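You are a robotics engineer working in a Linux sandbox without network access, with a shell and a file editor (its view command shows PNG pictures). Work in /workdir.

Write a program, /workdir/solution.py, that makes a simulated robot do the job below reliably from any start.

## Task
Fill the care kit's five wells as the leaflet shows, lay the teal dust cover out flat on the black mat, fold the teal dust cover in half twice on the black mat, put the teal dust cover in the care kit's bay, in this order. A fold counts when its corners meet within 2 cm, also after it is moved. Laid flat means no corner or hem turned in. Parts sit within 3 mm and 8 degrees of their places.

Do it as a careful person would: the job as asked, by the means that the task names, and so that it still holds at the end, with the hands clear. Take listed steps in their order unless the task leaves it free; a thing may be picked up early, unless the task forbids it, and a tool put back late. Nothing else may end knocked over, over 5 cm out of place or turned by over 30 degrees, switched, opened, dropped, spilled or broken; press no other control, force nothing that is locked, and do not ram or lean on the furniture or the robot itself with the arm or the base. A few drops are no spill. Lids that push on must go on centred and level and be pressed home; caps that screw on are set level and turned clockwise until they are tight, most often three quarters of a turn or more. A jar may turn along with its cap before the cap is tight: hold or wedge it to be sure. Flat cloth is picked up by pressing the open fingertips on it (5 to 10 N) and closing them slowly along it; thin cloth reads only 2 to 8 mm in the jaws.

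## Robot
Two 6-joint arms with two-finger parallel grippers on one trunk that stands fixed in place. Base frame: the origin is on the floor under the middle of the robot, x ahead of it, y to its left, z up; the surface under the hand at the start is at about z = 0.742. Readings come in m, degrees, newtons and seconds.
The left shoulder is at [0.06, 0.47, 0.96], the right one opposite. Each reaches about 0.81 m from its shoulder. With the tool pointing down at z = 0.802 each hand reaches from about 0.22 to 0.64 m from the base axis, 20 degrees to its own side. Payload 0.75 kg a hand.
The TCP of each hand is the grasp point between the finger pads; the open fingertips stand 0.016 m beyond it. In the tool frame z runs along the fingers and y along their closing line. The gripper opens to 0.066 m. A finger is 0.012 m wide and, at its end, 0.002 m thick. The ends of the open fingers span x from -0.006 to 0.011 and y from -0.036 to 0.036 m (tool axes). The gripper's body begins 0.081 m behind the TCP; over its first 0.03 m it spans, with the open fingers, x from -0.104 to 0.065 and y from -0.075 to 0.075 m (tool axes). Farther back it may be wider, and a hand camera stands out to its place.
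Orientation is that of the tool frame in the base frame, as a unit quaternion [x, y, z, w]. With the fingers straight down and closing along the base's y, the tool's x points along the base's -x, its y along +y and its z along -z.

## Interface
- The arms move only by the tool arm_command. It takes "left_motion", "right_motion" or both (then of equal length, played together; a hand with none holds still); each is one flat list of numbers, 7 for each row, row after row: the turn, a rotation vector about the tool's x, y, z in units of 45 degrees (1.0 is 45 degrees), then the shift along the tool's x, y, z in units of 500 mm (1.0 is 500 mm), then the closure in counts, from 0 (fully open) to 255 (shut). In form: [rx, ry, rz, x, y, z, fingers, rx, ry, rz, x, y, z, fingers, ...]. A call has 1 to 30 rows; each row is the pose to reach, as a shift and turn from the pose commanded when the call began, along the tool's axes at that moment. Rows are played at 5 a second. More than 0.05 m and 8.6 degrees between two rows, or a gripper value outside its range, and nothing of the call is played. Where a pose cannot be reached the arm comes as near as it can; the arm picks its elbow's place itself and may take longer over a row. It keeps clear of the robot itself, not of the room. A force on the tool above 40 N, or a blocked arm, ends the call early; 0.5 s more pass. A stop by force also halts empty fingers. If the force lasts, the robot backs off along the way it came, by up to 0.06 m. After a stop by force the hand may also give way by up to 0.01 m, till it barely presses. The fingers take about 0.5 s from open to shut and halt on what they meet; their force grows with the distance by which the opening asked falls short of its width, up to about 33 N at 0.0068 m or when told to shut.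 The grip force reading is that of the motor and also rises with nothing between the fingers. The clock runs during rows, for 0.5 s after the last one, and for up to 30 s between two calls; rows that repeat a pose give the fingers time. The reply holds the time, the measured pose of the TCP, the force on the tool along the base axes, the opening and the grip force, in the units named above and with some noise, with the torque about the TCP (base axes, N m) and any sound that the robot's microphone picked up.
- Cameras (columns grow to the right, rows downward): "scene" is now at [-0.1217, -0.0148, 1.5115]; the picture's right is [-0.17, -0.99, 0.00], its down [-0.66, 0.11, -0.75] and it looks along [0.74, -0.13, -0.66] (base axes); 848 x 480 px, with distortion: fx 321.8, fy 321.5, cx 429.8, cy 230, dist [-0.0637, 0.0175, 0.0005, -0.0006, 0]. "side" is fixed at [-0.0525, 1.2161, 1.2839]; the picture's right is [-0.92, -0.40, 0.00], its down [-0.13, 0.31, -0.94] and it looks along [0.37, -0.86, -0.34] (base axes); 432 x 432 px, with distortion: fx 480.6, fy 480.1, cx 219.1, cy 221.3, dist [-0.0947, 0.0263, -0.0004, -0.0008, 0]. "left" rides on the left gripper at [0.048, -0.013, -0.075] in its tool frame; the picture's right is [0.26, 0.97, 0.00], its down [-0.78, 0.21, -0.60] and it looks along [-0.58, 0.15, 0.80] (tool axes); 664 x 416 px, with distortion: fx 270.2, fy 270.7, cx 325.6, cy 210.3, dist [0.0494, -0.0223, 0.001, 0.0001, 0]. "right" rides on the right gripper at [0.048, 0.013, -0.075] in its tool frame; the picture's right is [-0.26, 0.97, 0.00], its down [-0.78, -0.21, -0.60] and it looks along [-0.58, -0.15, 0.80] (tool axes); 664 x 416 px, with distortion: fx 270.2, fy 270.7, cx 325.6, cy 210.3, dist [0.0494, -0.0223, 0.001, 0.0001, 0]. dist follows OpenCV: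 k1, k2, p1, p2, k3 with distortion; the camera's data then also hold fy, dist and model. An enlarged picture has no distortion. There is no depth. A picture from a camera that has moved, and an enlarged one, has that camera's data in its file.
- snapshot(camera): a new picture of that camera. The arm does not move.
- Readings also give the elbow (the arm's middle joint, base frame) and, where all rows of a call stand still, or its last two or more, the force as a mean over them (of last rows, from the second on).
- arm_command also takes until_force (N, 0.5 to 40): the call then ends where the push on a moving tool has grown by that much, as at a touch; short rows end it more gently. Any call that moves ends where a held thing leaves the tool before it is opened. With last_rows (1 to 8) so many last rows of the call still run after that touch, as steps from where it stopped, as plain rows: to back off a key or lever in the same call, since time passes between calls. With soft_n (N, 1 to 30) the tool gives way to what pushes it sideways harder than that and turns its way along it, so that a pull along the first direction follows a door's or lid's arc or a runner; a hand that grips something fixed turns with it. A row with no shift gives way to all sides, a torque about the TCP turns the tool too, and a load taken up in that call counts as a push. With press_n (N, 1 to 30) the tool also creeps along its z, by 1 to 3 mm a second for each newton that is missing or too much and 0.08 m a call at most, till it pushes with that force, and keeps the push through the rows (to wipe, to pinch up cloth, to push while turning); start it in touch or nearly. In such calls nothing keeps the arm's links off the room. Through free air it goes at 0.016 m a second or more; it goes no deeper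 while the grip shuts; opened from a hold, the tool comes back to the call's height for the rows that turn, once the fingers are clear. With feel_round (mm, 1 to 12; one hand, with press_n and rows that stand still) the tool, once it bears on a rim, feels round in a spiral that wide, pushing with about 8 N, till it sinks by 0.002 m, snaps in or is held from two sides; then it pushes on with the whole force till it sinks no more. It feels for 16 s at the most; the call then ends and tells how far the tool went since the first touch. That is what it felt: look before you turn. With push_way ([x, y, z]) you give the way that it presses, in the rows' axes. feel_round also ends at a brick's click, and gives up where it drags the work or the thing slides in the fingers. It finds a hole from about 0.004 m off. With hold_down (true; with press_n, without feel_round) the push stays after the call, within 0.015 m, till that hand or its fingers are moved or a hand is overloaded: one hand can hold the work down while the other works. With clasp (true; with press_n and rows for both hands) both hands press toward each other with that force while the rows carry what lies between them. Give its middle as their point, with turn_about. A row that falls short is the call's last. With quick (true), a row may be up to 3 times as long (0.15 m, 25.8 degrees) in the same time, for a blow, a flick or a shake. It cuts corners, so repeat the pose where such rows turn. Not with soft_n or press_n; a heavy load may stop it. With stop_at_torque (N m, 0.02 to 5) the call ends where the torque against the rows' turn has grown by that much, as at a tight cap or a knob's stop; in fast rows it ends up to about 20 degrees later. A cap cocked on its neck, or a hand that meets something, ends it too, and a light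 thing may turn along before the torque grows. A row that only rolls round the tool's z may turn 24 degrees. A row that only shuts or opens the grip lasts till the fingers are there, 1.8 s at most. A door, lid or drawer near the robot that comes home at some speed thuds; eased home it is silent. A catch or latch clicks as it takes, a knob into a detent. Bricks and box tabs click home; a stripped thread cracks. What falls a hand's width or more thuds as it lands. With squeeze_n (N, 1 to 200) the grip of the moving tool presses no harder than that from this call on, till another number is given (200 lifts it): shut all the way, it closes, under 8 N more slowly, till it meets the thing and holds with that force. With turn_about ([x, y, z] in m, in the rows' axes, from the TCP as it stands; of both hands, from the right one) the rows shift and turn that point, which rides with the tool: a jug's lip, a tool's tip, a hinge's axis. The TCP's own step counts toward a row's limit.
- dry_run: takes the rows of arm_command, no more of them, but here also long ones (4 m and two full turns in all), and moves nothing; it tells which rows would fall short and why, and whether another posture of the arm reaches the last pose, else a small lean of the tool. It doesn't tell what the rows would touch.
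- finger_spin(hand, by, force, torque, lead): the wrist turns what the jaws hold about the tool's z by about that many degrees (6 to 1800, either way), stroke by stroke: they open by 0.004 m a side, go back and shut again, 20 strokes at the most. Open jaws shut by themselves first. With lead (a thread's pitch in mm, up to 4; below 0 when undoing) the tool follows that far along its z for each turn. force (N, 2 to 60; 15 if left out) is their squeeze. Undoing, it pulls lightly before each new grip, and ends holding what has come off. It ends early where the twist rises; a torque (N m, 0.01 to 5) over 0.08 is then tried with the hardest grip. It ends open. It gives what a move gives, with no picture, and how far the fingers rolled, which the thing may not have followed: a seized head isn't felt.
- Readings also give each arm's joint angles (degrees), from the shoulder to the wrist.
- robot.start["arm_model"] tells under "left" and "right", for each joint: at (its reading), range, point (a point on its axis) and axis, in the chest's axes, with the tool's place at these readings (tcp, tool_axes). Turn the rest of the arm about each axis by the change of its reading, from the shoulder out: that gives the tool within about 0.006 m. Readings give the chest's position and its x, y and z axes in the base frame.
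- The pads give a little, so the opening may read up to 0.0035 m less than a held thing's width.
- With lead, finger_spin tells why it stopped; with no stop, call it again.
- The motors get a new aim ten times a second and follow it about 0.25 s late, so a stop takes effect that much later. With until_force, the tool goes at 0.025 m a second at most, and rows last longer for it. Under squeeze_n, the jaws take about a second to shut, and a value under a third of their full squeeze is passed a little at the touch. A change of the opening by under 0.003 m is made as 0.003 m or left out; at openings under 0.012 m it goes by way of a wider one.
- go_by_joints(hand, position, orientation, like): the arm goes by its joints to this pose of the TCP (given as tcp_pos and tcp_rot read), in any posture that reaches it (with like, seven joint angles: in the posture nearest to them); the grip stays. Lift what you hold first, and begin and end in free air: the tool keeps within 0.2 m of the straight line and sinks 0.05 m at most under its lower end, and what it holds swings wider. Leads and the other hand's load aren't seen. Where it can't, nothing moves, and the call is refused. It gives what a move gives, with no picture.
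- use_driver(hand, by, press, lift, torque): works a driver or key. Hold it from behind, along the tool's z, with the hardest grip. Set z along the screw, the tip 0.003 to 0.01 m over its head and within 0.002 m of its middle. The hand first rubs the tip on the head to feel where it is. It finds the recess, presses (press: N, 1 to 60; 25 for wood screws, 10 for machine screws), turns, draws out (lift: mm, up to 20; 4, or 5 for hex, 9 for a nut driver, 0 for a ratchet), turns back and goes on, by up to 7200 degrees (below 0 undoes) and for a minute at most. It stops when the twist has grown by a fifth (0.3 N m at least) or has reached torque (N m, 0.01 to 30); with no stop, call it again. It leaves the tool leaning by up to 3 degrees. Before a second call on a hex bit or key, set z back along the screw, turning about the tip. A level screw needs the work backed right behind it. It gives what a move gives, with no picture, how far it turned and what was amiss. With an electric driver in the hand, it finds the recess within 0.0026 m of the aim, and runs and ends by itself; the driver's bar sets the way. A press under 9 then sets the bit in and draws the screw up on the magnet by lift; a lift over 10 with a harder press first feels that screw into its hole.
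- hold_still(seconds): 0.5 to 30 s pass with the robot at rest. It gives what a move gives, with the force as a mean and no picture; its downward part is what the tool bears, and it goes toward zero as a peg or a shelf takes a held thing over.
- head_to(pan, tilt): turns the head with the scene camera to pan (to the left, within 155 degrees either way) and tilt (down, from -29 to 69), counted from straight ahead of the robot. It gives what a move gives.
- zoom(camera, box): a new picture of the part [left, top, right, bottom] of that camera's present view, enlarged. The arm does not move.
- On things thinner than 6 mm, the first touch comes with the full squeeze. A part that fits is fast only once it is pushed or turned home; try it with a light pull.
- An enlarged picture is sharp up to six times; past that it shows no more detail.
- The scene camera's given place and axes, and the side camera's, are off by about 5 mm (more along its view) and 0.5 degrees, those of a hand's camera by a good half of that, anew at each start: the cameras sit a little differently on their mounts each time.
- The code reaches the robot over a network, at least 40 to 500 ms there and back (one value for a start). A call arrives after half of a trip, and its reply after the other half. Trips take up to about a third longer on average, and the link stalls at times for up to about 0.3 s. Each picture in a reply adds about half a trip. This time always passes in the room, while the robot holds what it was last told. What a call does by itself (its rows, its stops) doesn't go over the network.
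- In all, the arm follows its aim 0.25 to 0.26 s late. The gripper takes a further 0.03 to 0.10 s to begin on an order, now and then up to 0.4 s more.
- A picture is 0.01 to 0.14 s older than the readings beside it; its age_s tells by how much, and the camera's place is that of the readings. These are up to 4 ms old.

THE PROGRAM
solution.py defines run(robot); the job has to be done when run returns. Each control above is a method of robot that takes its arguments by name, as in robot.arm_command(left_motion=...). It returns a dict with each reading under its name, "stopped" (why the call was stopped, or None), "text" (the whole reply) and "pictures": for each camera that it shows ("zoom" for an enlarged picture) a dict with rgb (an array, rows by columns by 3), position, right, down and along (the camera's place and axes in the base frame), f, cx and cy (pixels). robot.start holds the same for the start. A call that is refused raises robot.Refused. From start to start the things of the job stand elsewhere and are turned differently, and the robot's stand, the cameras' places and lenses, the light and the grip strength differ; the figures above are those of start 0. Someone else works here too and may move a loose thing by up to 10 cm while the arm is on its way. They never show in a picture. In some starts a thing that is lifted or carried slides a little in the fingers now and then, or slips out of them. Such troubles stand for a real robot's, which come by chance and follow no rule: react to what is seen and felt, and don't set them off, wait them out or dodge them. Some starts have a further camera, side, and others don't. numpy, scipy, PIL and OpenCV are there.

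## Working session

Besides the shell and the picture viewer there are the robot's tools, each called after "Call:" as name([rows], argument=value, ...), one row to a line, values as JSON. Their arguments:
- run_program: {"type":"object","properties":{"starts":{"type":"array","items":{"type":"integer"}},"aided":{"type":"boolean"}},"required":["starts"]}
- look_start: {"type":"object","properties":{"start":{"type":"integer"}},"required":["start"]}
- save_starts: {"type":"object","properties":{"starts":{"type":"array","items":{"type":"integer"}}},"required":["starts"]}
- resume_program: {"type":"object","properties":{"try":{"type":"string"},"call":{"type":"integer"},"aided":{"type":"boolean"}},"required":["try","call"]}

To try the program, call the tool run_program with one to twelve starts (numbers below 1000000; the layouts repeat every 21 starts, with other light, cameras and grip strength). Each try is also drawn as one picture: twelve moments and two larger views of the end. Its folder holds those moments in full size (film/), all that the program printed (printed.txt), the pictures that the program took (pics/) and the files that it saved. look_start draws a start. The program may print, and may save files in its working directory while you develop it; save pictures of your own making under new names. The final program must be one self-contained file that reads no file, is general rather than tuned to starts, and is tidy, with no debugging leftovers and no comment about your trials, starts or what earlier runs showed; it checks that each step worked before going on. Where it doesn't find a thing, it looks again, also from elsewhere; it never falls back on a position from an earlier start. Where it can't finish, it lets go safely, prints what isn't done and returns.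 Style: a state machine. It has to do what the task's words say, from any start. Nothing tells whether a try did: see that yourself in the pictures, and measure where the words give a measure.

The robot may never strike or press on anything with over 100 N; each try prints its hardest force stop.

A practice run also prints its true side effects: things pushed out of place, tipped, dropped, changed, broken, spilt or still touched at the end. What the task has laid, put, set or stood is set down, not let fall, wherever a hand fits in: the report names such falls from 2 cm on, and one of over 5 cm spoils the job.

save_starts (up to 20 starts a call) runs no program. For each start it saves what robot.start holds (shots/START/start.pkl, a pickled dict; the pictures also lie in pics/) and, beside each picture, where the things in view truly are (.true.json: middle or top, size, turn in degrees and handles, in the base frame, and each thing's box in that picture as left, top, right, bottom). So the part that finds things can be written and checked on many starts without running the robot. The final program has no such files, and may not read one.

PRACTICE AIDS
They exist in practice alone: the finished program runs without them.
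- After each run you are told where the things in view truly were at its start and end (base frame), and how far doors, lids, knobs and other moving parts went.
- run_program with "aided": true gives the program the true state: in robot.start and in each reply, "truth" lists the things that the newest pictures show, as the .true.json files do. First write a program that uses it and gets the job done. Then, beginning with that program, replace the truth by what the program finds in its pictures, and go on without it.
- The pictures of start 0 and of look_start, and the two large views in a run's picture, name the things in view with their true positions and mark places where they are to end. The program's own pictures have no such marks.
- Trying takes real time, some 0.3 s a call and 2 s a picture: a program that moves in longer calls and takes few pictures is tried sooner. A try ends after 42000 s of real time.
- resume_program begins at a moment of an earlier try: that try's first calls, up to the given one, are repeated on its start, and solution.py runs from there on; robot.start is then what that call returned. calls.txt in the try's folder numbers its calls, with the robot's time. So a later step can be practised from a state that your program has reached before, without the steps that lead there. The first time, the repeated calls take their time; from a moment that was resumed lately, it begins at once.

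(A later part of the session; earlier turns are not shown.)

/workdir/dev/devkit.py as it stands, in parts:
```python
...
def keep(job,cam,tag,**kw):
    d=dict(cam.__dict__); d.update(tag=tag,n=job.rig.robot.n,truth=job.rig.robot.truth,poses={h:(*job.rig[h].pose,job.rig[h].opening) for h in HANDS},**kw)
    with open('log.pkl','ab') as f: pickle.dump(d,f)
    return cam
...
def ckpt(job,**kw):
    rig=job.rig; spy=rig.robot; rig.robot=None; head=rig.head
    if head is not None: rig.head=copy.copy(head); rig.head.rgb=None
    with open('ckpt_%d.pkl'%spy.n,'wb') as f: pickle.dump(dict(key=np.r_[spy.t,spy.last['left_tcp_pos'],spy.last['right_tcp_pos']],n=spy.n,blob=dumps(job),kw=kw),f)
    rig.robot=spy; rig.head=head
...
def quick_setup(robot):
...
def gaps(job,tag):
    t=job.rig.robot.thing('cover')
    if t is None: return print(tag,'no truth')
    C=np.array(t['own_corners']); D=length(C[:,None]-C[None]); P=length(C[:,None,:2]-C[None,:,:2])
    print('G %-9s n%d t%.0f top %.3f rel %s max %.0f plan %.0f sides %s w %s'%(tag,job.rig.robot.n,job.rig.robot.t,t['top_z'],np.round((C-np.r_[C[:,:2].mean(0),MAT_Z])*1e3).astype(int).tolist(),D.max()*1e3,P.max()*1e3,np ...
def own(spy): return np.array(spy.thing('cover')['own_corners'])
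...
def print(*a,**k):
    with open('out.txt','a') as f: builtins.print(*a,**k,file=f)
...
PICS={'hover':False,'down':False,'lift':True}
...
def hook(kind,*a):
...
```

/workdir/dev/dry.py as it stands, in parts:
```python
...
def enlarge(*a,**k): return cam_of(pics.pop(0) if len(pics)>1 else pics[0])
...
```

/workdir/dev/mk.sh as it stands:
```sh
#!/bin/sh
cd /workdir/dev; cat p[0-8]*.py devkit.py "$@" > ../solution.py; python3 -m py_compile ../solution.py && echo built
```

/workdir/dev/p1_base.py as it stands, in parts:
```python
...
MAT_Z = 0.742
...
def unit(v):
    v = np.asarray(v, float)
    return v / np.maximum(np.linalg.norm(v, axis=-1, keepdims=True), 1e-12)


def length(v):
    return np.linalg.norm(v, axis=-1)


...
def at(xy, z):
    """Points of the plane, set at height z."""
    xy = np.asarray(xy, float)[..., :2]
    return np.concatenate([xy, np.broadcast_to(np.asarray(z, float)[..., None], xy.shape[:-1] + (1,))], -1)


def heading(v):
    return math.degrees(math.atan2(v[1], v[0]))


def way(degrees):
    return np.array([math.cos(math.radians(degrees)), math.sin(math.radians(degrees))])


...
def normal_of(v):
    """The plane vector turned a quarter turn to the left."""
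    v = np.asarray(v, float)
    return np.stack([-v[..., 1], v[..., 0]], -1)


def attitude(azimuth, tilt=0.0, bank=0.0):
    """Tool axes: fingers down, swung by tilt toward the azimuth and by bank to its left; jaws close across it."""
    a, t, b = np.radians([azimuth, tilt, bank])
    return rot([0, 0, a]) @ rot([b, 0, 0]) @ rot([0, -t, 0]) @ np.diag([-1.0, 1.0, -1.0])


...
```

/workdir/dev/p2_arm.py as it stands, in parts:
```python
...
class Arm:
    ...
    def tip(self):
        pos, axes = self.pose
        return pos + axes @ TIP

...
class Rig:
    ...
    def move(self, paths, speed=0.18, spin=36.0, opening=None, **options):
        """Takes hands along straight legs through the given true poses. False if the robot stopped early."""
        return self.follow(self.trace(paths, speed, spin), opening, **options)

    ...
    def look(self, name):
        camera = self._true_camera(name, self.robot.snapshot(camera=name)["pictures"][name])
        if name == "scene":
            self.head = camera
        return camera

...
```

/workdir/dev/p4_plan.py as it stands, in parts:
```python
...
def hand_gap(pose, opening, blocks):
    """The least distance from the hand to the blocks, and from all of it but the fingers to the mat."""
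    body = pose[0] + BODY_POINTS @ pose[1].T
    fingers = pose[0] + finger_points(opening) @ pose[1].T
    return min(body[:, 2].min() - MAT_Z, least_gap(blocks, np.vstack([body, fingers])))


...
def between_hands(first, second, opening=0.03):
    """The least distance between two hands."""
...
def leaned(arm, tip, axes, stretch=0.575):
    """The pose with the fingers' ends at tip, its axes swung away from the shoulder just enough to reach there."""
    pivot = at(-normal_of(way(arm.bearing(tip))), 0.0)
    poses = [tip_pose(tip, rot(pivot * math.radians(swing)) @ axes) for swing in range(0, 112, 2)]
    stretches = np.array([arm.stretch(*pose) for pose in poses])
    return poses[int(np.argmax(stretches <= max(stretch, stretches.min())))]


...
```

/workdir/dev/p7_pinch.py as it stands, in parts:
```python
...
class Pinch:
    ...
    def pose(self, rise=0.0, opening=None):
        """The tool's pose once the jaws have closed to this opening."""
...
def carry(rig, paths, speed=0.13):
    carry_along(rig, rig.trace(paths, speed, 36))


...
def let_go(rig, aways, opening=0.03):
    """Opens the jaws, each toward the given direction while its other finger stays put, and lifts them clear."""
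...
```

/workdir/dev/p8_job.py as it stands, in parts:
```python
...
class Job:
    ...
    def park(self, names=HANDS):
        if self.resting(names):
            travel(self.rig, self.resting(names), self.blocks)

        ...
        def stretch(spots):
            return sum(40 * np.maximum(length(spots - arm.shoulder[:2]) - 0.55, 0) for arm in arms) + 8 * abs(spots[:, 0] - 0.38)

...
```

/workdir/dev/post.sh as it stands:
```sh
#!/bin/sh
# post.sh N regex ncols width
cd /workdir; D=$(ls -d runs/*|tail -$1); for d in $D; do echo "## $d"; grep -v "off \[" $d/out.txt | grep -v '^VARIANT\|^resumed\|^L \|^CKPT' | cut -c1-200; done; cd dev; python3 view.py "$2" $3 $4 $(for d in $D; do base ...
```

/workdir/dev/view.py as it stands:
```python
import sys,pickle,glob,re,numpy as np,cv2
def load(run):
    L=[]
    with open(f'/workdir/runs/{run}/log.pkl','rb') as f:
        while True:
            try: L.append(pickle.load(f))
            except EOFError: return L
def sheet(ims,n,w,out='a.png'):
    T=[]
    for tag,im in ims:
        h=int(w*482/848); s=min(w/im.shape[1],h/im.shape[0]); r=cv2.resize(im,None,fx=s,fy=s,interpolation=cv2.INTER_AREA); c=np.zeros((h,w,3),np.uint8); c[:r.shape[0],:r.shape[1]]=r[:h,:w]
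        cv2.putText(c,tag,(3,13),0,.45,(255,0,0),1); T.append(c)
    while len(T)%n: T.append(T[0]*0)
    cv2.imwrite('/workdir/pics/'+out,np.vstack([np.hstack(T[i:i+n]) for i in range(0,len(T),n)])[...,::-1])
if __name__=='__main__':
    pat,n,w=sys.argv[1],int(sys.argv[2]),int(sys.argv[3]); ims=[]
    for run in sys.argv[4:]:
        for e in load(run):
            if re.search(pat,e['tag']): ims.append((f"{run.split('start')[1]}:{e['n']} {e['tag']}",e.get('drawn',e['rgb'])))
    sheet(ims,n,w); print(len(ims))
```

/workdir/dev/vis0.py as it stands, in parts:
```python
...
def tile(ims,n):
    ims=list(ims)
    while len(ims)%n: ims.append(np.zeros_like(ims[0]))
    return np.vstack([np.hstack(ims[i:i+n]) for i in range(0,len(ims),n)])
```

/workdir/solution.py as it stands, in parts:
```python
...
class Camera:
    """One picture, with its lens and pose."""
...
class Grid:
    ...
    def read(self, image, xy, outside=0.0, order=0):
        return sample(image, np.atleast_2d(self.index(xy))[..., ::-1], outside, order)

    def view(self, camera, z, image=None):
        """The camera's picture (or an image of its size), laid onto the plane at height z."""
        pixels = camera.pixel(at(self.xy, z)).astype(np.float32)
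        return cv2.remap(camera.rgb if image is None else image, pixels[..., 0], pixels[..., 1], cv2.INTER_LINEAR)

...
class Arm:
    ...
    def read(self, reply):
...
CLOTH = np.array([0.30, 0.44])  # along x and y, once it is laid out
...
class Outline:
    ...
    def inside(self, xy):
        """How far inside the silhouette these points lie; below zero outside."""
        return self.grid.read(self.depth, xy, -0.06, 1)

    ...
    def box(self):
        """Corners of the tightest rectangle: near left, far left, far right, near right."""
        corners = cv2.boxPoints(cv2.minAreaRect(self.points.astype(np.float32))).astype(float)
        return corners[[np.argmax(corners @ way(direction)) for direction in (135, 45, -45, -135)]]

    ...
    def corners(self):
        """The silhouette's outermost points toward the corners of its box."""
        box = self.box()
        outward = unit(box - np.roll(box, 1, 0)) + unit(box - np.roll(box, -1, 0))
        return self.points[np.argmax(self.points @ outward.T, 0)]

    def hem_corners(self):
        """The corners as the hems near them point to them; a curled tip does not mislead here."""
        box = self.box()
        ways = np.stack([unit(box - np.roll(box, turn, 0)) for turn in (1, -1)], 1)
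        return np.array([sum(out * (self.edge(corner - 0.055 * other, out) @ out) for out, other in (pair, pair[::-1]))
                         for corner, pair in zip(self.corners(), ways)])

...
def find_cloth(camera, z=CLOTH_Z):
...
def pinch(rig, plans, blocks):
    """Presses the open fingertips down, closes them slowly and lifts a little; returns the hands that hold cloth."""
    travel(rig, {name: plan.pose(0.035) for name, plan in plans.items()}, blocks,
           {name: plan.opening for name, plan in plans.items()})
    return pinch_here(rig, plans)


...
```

View /workdir/pics/a.png

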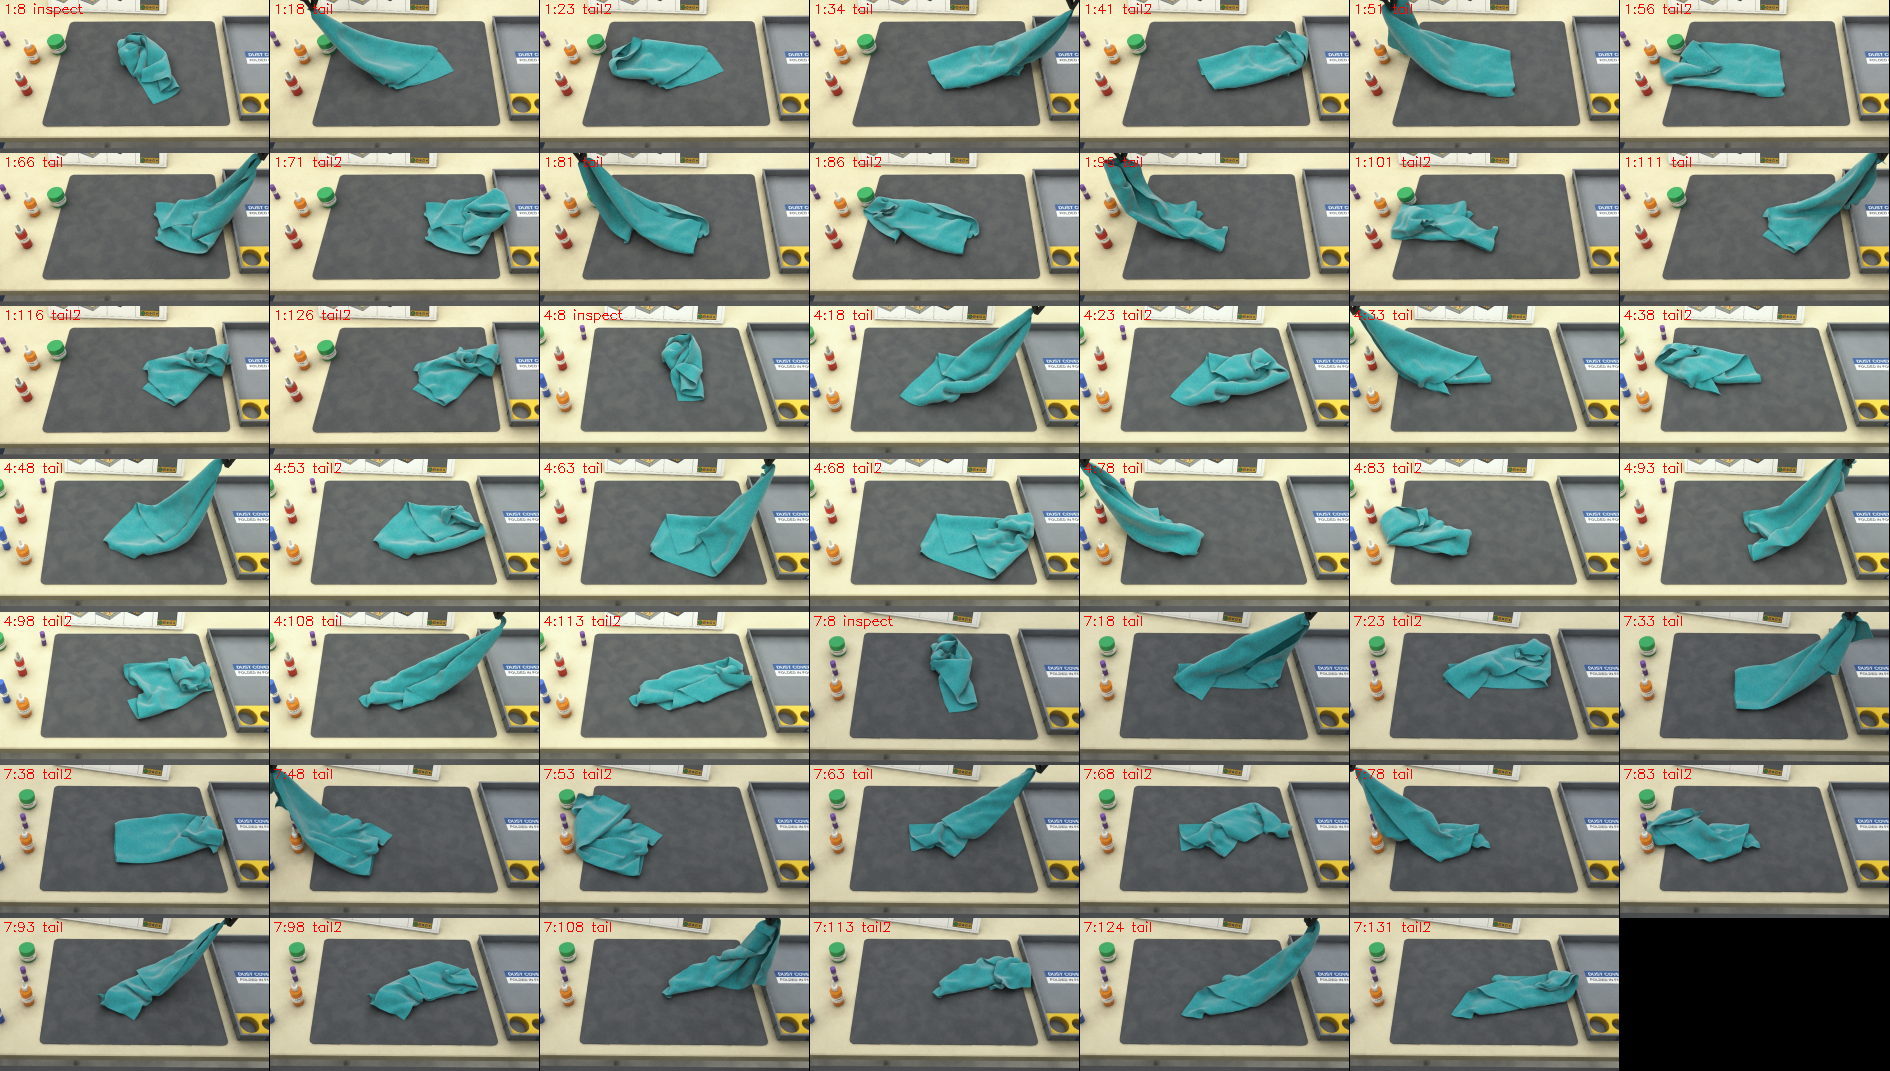

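```bash
cd /workdir/dev
cat > exp31.py <<'E'
def wide(job,tag):
    C=own(job.rig.robot); m=C.mean(0); keep(job,job.rig.enlarge(np.vstack([m+[.06,.07,.03],m+[-.2,.07,0],m+[.06,-.25,.03],m+[-.2,-.25,0]])),tag); gaps(job,tag)
UPS=((0.032,-0.83,0.085,-60,0),(0.081,-0.48,0.148,-30,0),(0.116,0.0,0.155,0,10),(0.112,0.46,0.13,35,25))
#        right: out share rise swing tilt ; left: x y z
DOWNS=[[((0.066,0.79,0.098,70,40),(.075,.165,.016)),((0.022,0.93,0.065,90,40),(.1,.165,.016))],
       [((0.008,0.97,0.035,90,35),(.13,.17,.016)),((0.004,0.985,0.015,90,25),(.19,.18,.016))]]
def turn(self,UPS,DOWNS,bank=51):
    rig,arm,left=self.rig,self.rig['right'],self.rig['left']
    start,goal=arm.tip[:2],left.tip[:2]
    let_go(rig,{'left':way(180)},.05)
    middle,along=(start+goal)/2,(goal-start)/2; across=-normal_of(unit(along)); ey=unit(along); more=length(along)-.2
    R=lambda out,share,rise,swing,tilt: leaned(arm,at(middle+out*across+share*along,MAT_Z+rise),attitude(heading(across)+swing,tilt),.585)
    L=lambda x,y,z: leaned(left,at(middle+x*across+(y+more)*ey,MAT_Z+z),attitude(heading(across),0,-bank),.585)
    rig.move({'left':[L(.06,.19,.08)]},opening=0.0); rig.move({'left':[L(.06,.165,.016)]},.08)
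    carry(rig,{'right':[R(*s) for s in UPS]},.085); hook('jib',self,middle,across,along); keep(self,rig.look('left'),'rail')
    for part in DOWNS:
        paths={'right':[R(*r) for r,l in part],'left':[L(*l) for r,l in part]}
        print('between',[round(between_hands(a,b,0.0),3) for a,b in zip(*paths.values())],'floor',[round(hand_gap(b,0,[]),3) for b in paths['left']],[round(left.stretch(*b),3) for b in paths['left']])
        rig.move(paths,.06); hook('jib',self,middle,across,along); print('  errs',[(1e3*(rig[h].pose[0]-paths[h][-1][0])).round() for h in paths],rig.robot.last.get('text','')[:0]); keep(self,rig.look('left'),'rail')
    rig.move({'left':[L(.2,.22,.1)]},.1)
    let_go(rig,{'right':-across},.045); self.frame=middle,across,unit(along)
    self.park(); wide(self,'rough'); ckpt(self,state='stow'); print('CKPT',rig.robot.n)
def run(robot):
    global JOB
    spy,job,rig=quick_setup(robot); JOB=job; rig.look('scene'); PICS.clear()
    import traceback
    try: turn(job,UPS,DOWNS)
    except Exception: print(traceback.format_exc())
E
./mk.sh exp31.py; for a in '058_start2 85' '056_start10 63' '057_start13 97'; do python3 dry.py $a '058_start2:packet' 2>&1 | grep -v JIB | head -12 | cut -c1-200; done
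```

```text
built
between [np.float64(0.04), np.float64(0.025)] floor [np.float64(0.019), np.float64(0.019)] [np.float64(0.487), np.float64(0.507)]
  errs [array([-0., -0., -0.]), array([-0.,  0., -0.])] 
between [np.float64(0.014), np.float64(0.049)] floor [np.float64(0.019), np.float64(0.019)] [np.float64(0.527), np.float64(0.572)]
  errs [array([-0., -0., -0.]), array([-0.,  0., -0.])] 
CKPT 15
sim t 38 calls 15 gap 19 between 12 minq5 0.37
{'left': array([-29., -15., 106.,  -1.,  87.,   1.]), 'right': array([-28., -15., 106.,  -3.,  89.,   2.])} {'left': (array([0.3026, 0.61  , 1.0602]), array([[-0.866 , -0.5   ,  0.0005],
       [-0.5   ,  0.866 ,  0.0003],
       [-0.0006, -0.    , -1.    ]])), 'right': (array([ 0.3026, -0.61  ,  1.0602]), array([[-0.866 ,  0.5   ,  0.0005],
       [ 0.5   ,  0.866 , -0.0003],
       [-0.0006,  0.    , -1.    ]]))}
between [np.float64(0.04), np.float64(0.025)] floor [np.float64(0.019), np.float64(0.019)] [np.float64(0.448), np.float64(0.469)]
  errs [array([-0., -0., -0.]), array([-0.,  0., -0.])] 
between [np.float64(0.014), np.float64(0.049)] floor [np.float64(0.019), np.float64(0.019)] [np.float64(0.493), np.float64(0.542)]
  errs [array([-0., -0., -0.]), array([-0.,  0., -0.])] 
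CKPT 11
sim t 33 calls 11 gap 19 between 7 minq5 0.46
{'left': array([-28., -15., 106.,  -1.,  89.,   1.]), 'right': array([-31., -15., 106.,  -1.,  89.,  -1.])} {'left': (array([0.3024, 0.6101, 1.0602]), array([[-0.866 , -0.5   ,  0.0005],
       [-0.5   ,  0.866 ,  0.0003],
       [-0.0006, -0.    , -1.    ]])), 'right': (array([ 0.3024, -0.6099,  1.0602]), array([[-0.866 ,  0.5   ,  0.0005],
       [ 0.5   ,  0.866 , -0.0003],
       [-0.0006, -0.    , -1.    ]]))}
between [np.float64(0.04), np.float64(0.025)] floor [np.float64(0.019), np.float64(0.019)] [np.float64(0.503), np.float64(0.525)]
  errs [array([-0., -0., -0.]), array([-0.,  0., -0.])] 
between [np.float64(0.014), np.float64(0.04)] floor [np.float64(0.019), np.float64(-0.007)] [np.float64(0.55), np.float64(0.584)]
  errs [array([-0., -0., -0.]), array([-0.,  0., -0.])] 
CKPT 15
sim t 39 calls 15 gap -7 between 16 minq5 0.53
{'left': array([-31., -15., 106.,   2.,  89.,  -3.]), 'right': array([-32., -17., 108.,  -0.,  88.,  -3.])} {'left': (array([0.3026, 0.6101, 1.0602]), array([[-0.866 , -0.5   ,  0.0005],
       [-0.5   ,  0.866 ,  0.0003],
       [-0.0006,  0.    , -1.    ]])), 'right': (array([ 0.3026, -0.6099,  1.0602]), array([[-0.866 ,  0.5   ,  0.0005],
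       [ 0.5   ,  0.866 , -0.0003],
       [-0.0006, -0.    , -1.    ]]))}
```

```bash
cd /workdir/dev; sed -i 's/(.19,.18,.016)/(.175,.185,.016)/; s/(0.008,0.97,0.035,90,35),(.13,/(0.008,0.97,0.035,90,35),(.14,/; s/(0.022,0.93,0.065,90,40),(.1,/(0.022,0.93,0.065,90,40),(.11,/' exp31.py; ./mk.sh exp31.py; python3 dry.py 057_start13 97 '058_start2:packet' 2>&1 | grep 'between' | cut -c1-200
```

```text
built
between [np.float64(0.04), np.float64(0.031)] floor [np.float64(0.019), np.float64(0.019)] [np.float64(0.503), np.float64(0.534)]
between [np.float64(0.014), np.float64(0.041)] floor [np.float64(0.019), np.float64(0.019)] [np.float64(0.559), np.float64(0.585)]
sim t 38 calls 15 gap 3 between 15 minq5 0.53
```

Call:
resume_program(try="056_start10", call=63, aided=true)

```text
start 10: the program ran to its end; ended at 204 s after 16 calls; force stops 0; side effects: none; picture: runs/062_start10/film.png
truly, at the start (base frame, m): small grease tub middle [0.395, 0.421, 0.764], turned -59.0 degrees; oil dropper bottle middle [0.548, 0.208, 0.789], turned -84.0 degrees; spare tap tube middle [0.321, 0.266, 0.784], turned -54.0 degrees; push grease gun middle [0.402, 0.249, 0.789], turned 126.0 degrees; fuse vial middle [0.3, 0.203, 0.768], turned -14.0 degrees; teal dust cover middle [0.534, -0.094, 0.767], its own corners [[0.539, -0.053, 0.748], [0.649, -0.088, 0.743], [0.49, -0.056, 0.779], [0.368, -0.116, 0.743]], 20% lying open; black mat top [0.48, -0.08, 0.742], turned -90.0 degrees; care kit's bay top [0.515, -0.475, 0.744], turned -90.0 degrees; care kit case middle [0.482, -0.475, 0.757], turned -90.0 degrees
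truly, at the end (base frame, m): small grease tub middle [0.395, 0.421, 0.764], turned -59.0 degrees; oil dropper bottle middle [0.571, 0.231, 0.789], turned -85.0 degrees; spare tap tube middle [0.321, 0.266, 0.784], turned -54.0 degrees; push grease gun middle [0.402, 0.249, 0.789], turned 126.0 degrees; fuse vial middle [0.3, 0.203, 0.768], turned -14.0 degrees; teal dust cover middle [0.416, 0.02, 0.746], its own corners [[0.486, 0.125, 0.743], [0.486, 0.127, 0.747], [0.472, 0.135, 0.744], [0.484, 0.123, 0.755]], 26% lying open; black mat top [0.48, -0.08, 0.742], turned -90.0 degrees; care kit's bay top [0.515, -0.475, 0.744], turned -90.0 degrees; care kit case middle [0.482, -0.475, 0.757], turned -90.0 degrees
```

Call:
resume_program(try="057_start13", call=97, aided=true)

```text
start 13: the program ran to its end; ended at 306 s after 20 calls; force stops 0; side effects: none; picture: runs/063_start13/film.png
truly, at the start (base frame, m): small grease tub middle [0.448, 0.451, 0.764], turned -99.0 degrees; oil dropper bottle middle [0.595, 0.437, 0.789], turned -134.0 degrees; spare tap tube middle [0.376, 0.465, 0.784], turned -88.0 degrees; push grease gun middle [0.296, 0.527, 0.789], turned -120.0 degrees; fuse vial middle [0.546, 0.397, 0.768], turned -160.0 degrees; teal dust cover middle [0.494, 0.182, 0.765], its own corners [[0.528, 0.222, 0.743], [0.587, 0.145, 0.747], [0.503, 0.224, 0.805], [0.339, 0.209, 0.743]], 19% lying open; black mat top [0.48, 0.12, 0.742], turned -90.0 degrees; care kit's bay top [0.515, -0.275, 0.744], turned -90.0 degrees; care kit case middle [0.482, -0.275, 0.757], turned -90.0 degrees
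truly, at the end (base frame, m): small grease tub middle [0.448, 0.451, 0.764], turned -99.0 degrees; oil dropper bottle middle [0.595, 0.438, 0.789], turned -134.0 degrees; spare tap tube middle [0.376, 0.465, 0.784], turned -88.0 degrees; push grease gun middle [0.296, 0.527, 0.789], turned -120.0 degrees; fuse vial middle [0.558, 0.409, 0.748], turned 101.0 degrees; teal dust cover middle [0.463, 0.006, 0.747], its own corners [[0.544, 0.094, 0.752], [0.531, 0.086, 0.752], [0.558, 0.108, 0.744], [0.525, 0.112, 0.744]], 27% lying open; black mat top [0.48, 0.12, 0.742], turned -90.0 degrees; care kit's bay top [0.515, -0.275, 0.744], turned -90.0 degrees
```

```bash
cd /workdir; dev/post.sh 2 'rough|rail' 4 480
```

```text
## runs/062_start10
  JIB tip [111  91 130] corners [[141, 212, 1], [140, 213, 12], [148, 113, 1], [169, 100, 4]]
between [np.float64(0.04), np.float64(0.03)] floor [np.float64(0.019), np.float64(0.019)] [np.float64(0.449), np.float64(0.478)]
  JIB tip [ 23 186  64] corners [[141, 212, 1], [140, 213, 11], [134, 171, 31], [145, 170, 61]]
  errs [array([ 1., -1., -1.]), array([1., 1., 0.])] 
between [np.float64(0.014), np.float64(0.034)] floor [np.float64(0.019), np.float64(0.019)] [np.float64(0.502), np.float64(0.527)]
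  JIB tip [  6 197  16] corners [[141, 212, 1], [141, 214, 5], [127, 222, 2], [139, 210, 13]]
  errs [array([ 2., -1.,  1.]), array([ 0.,  1., -1.])] 
G rough     n79 t204 top 0.767 rel [[4, -3, 1], [4, -1, 5], [-10, 8, 2], [2, -5, 13]] max 20 plan 17 sides [ 4 16 20 12] w [0.0, 44.9]
## runs/063_start13
  JIB tip [109  93 126] corners [[168, 65, 1], [163, 70, 1], [154, 205, 2], [121, 209, 2]]
between [np.float64(0.04), np.float64(0.031)] floor [np.float64(0.019), np.float64(0.019)] [np.float64(0.503), np.float64(0.534)]
  JIB tip [ 21 187  60] corners [[145, 177, 19], [138, 172, 17], [154, 205, 2], [121, 209, 2]]
  errs [array([-1., -2., -5.]), array([-2.,  1., -4.])] 
between [np.float64(0.014), np.float64(0.041)] floor [np.float64(0.019), np.float64(0.019)] [np.float64(0.559), np.float64(0.585)]
  JIB tip [  2 200  17] corners [[139, 193, 8], [127, 184, 8], [154, 205, 2], [121, 209, 2]]
  errs [array([-2.,  0.,  2.]), array([-1.,  1., -5.])] 
G rough     n117 t306 top 0.770 rel [[4, -6, 10], [-9, -14, 10], [18, 8, 2], [-15, 12, 2]] max 36 plan 35 sides [15 36 33 27] w [0.0, 45.0]
8
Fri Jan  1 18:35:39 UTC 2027
```

View /workdir/pics/a.png

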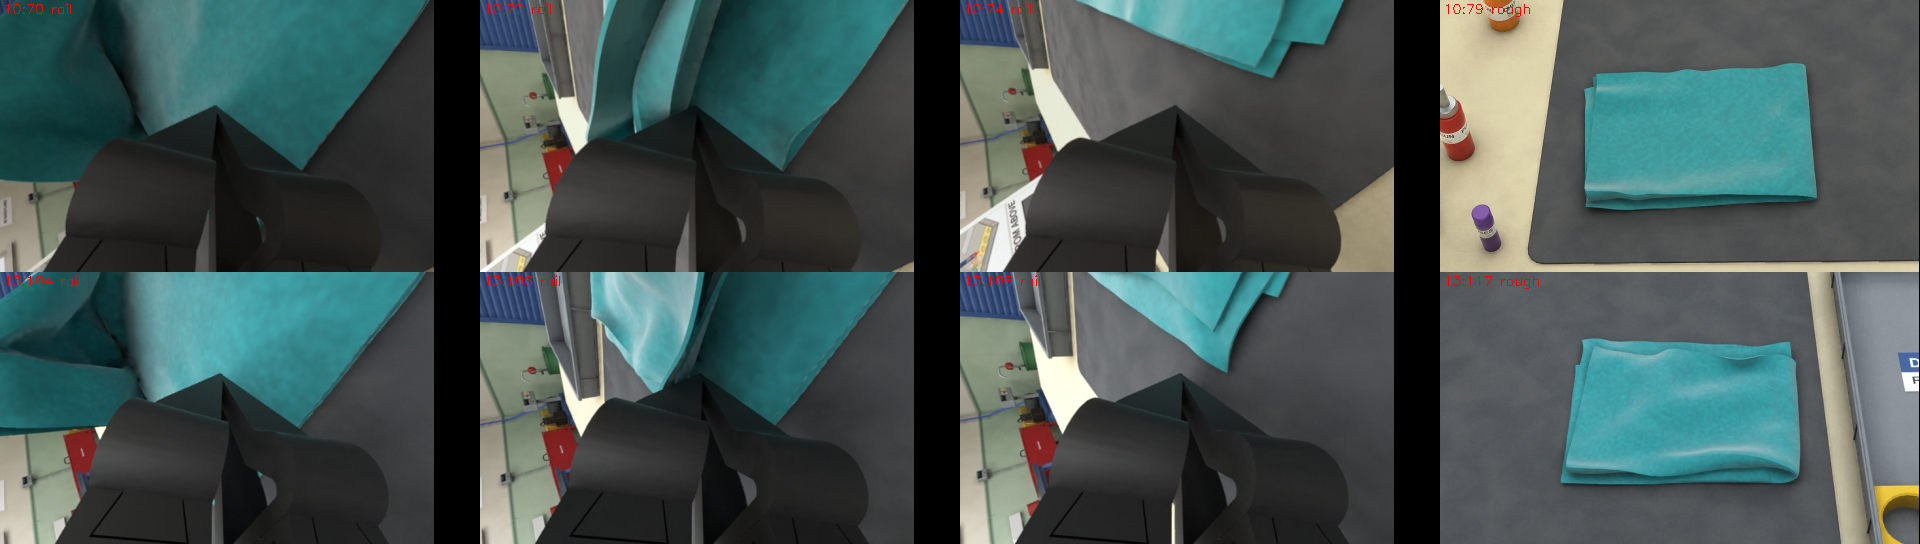

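```bash
cd /workdir/dev
cat off.py | head -20; cat > flat.py <<'E'
import sys,glob,os,numpy as np
G={'__name__':'x'}; exec(open('/workdir/solution.py').read(),G); globals().update({k:v for k,v in G.items() if k!='print' and not k.startswith('__')})
import view
for d in sorted(sum((glob.glob('/workdir/runs/'+p) for p in sys.argv[1:]),[])):
    if not os.path.exists(d+'/log.pkl'): continue
    for e in view.load(os.path.basename(d)):
        if e['tag']!='inspect': continue
        t=[t for t in e['truth'] or [] if 'cover' in t['name']]
        if not t or t[0]['lies_open']<.85: continue
        c=Camera.__new__(Camera); c.__dict__.update(e); o=find_cloth(c); C=np.array(t[0]['own_corners'])
        try: H=o.hem_corners()
        except Trouble: print(d[14:],e['n'],'no hem'); continue
        K=o.corners(); b=o.box(); out=unit(unit(b-np.roll(b,1,0))+unit(b-np.roll(b,-1,0)))
        T=C[length(H[:,None]-C[None,:,:2]).argmin(1)]
        dent=[o.inside(np.linspace(H[i],H[(i+1)%4],30)[3:-3]).min() for i in range(4)]
        print(d[14:],e['n'],'open %.2f area %.3f'%(t[0]['lies_open'],o.area/CLOTH.prod()),'sides',((length(H-np.roll(H,-1,0))-np.tile(CLOTH,2))*1e3).round(),'blunt',(((H-K)*out).sum(1)*1e3).round(),'dent',(np.array(dent)*1e3).round(),'| true',((length(T[:,:2]-np.roll(T[:,:2],-1,0))-np.tile(CLOTH,2))*1e3).round(),'in',(((H-T[:,:2])*out).sum(1)*1e3).round(),'z',((T[:,2]-MAT_Z)*1e3).round())
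E
python3 flat.py '00[7-9]*' '01[0-2]*' '039*' '028*'
```

```text
# offline helpers: loads the program's parts and logged pictures
import glob,sys,pickle
for fn in sorted(glob.glob('/workdir/dev/p[0-8]*.py')): exec(compile(open(fn).read(),fn,'exec'))
np.set_printoptions(precision=4,suppress=True,linewidth=200)
from view import load,sheet
def cam_of(e):
    c=Camera.__new__(Camera); c.__dict__.update({k:v for k,v in e.items() if k in('rgb','pos','axes','focal','centre','lens','size','mount','q','opening')}); return c
def tr(e,n='cover'):
    for t in e['truth'] or []:
        if n in t['name']: return t
def mark(im,cam,xy,col,r=3,z=None):
    for p in np.atleast_2d(xy):
        u=cam.pixel(p if len(p)==3 else at(p,z or CLOTH_Z)); cv2.circle(im,(int(round(u[0])),int(round(u[1]))),r,col,-1 if r<3 else 1)
012_start1 88 open 0.96 area 1.002 sides [  9. -22.  18. -11.] blunt [ 11. -16.   5.   2.] dent [ -6. -10.  -2.  -5.] | true [-17. -13.  13. -22.] in [19.  3.  3. -2.] z [20. 17.  1.  1.]
012_start3 67 open 0.96 area 1.016 sides [ 10. -15.  20. -11.] blunt [ 4.  5. -3.  3.] dent [-2. -5. -1. -2.] | true [  2. -14.  -5.  -8.] in [ 1. -0. 15.  3.] z [ 9.  1. 24.  6.]
012_start3 82 open 0.97 area 1.016 sides [  7. -10.  19.  -8.] blunt [ 6.  6. -2.  3.] dent [-2. -5. -2. -1.] | true [ 1. -9.  3. -7.] in [2. 1. 9. 3.] z [12.  1. 16.  6.]
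012_start6 62 open 0.95 area 1.000 sides [  8. -16.  11.  -5.] blunt [ 2. -4.  0.  2.] dent [-3. -8. -2. -1.] | true [ -9. -33.   3.  -2.] in [-3.  4. 11. 15.] z [ 1. 26. 14.  1.]
012_start9 73 open 0.93 area 0.983 sides [ 12. -29.   4.  -7.] blunt [  8. -10.   7.   2.] dent [-3. -8. -3. -2.] | true [ -0. -44. -16.  -5.] in [ 6.  0. 19.  8.] z [16. 22. 19.  1.]
039_start0 84 open 0.94 area 0.978 sides [ 12. -28.  -0.  -8.] blunt [ 4. -3. -5.  4.] dent [-2. -8. -4. -2.] | true [ 15. -36. -26.  -6.] in [ 6.  4. 11. -1.] z [11.  7. 14.  1.]
039_start0 96 open 0.94 area 0.981 sides [ 12. -26.  -4.  -7.] blunt [ 2. -2. -4.  2.] dent [-2. -8. -4. -3.] | true [ 16. -35. -28.  -4.] in [ 4.  5. 12. -2.] z [ 6.  7. 14.  1.]
039_start0 111 open 0.97 area 1.006 sides [  3. -20.  23.  -7.] blunt [  3. -11.  -1.  12.] dent [-3. -8. -1. -2.] | true [  3. -12.   8. -17.] in [ 6. -6.  4.  7.] z [ 1. 11. 15.  1.]
039_start10 46 open 0.98 area 1.044 sides [ 21. -17.  22.  -7.] blunt [ 3. -6. -1.  5.] dent [-1. -4. -3. -1.] | true [  2. -15.   8.  -3.] in [ 6. 11.  4. -2.] z [ 3. 20. 12. 11.]
039_start13 46 open 0.90 area 0.947 sides [ -9. -37.  10. -10.] blunt [  1. -33.   4.   2.] dent [ -1. -18.  -6.  -2.] | true [ -5. -45.  13.  -6.] in [ 1. -7.  7. -2.] z [ 4. 27.  8.  1.]
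039_start13 61 open 0.96 area 1.008 sides [ 19. -18.   7.  -6.] blunt [ 4. -7.  9. 13.] dent [-2. -4. -7. -4.] | true [ 12. -22. -39.  -9.] in [ 2.  7. 28.  6.] z [ 6. 13. 24. 10.]
039_start13 76 open 0.98 area 1.028 sides [ 10. -15.  26.  -5.] blunt [ 2. -6.  2.  4.] dent [-2. -7. -2. -2.] | true [ 11. -18.  -1.  -3.] in [ 1. -0. 19. -1.] z [ 1.  8. 22.  1.]
039_start2 52 open 0.97 area 1.016 sides [ 13. -29.  20.  -6.] blunt [ 3.  0. -5.  1.] dent [-3. -6. -1. -2.] | true [ -8. -32.  14.  -1.] in [ 8. 10. -2.  2.] z [ 1.  1. 10.  1.]
039_start2 67 open 0.97 area 1.006 sides [ 11. -20.  12.  -6.] blunt [16. -7. -9.  2.] dent [-4. -3. -2. -3.] | true [ -4. -19.   8. -21.] in [29. -7. -3.  4.] z [10. 12. 13.  3.]
039_start5 108 open 0.98 area 1.016 sides [ 11. -10.  16.  -7.] blunt [15.  6.  1.  4.] dent [-1. -8. -1. -6.] | true [  7. -15.  10. -23.] in [16.  5. -1.  1.] z [1. 1. 2. 3.]
039_start5 123 open 0.93 area 0.974 sides [ -2. -19.   2.  -8.] blunt [11. -7. 15.  5.] dent [-7. -4. -3. -4.] | true [ -2. -45. -26. -24.] in [18.  1. 31.  2.] z [1. 2. 1. 4.]
```

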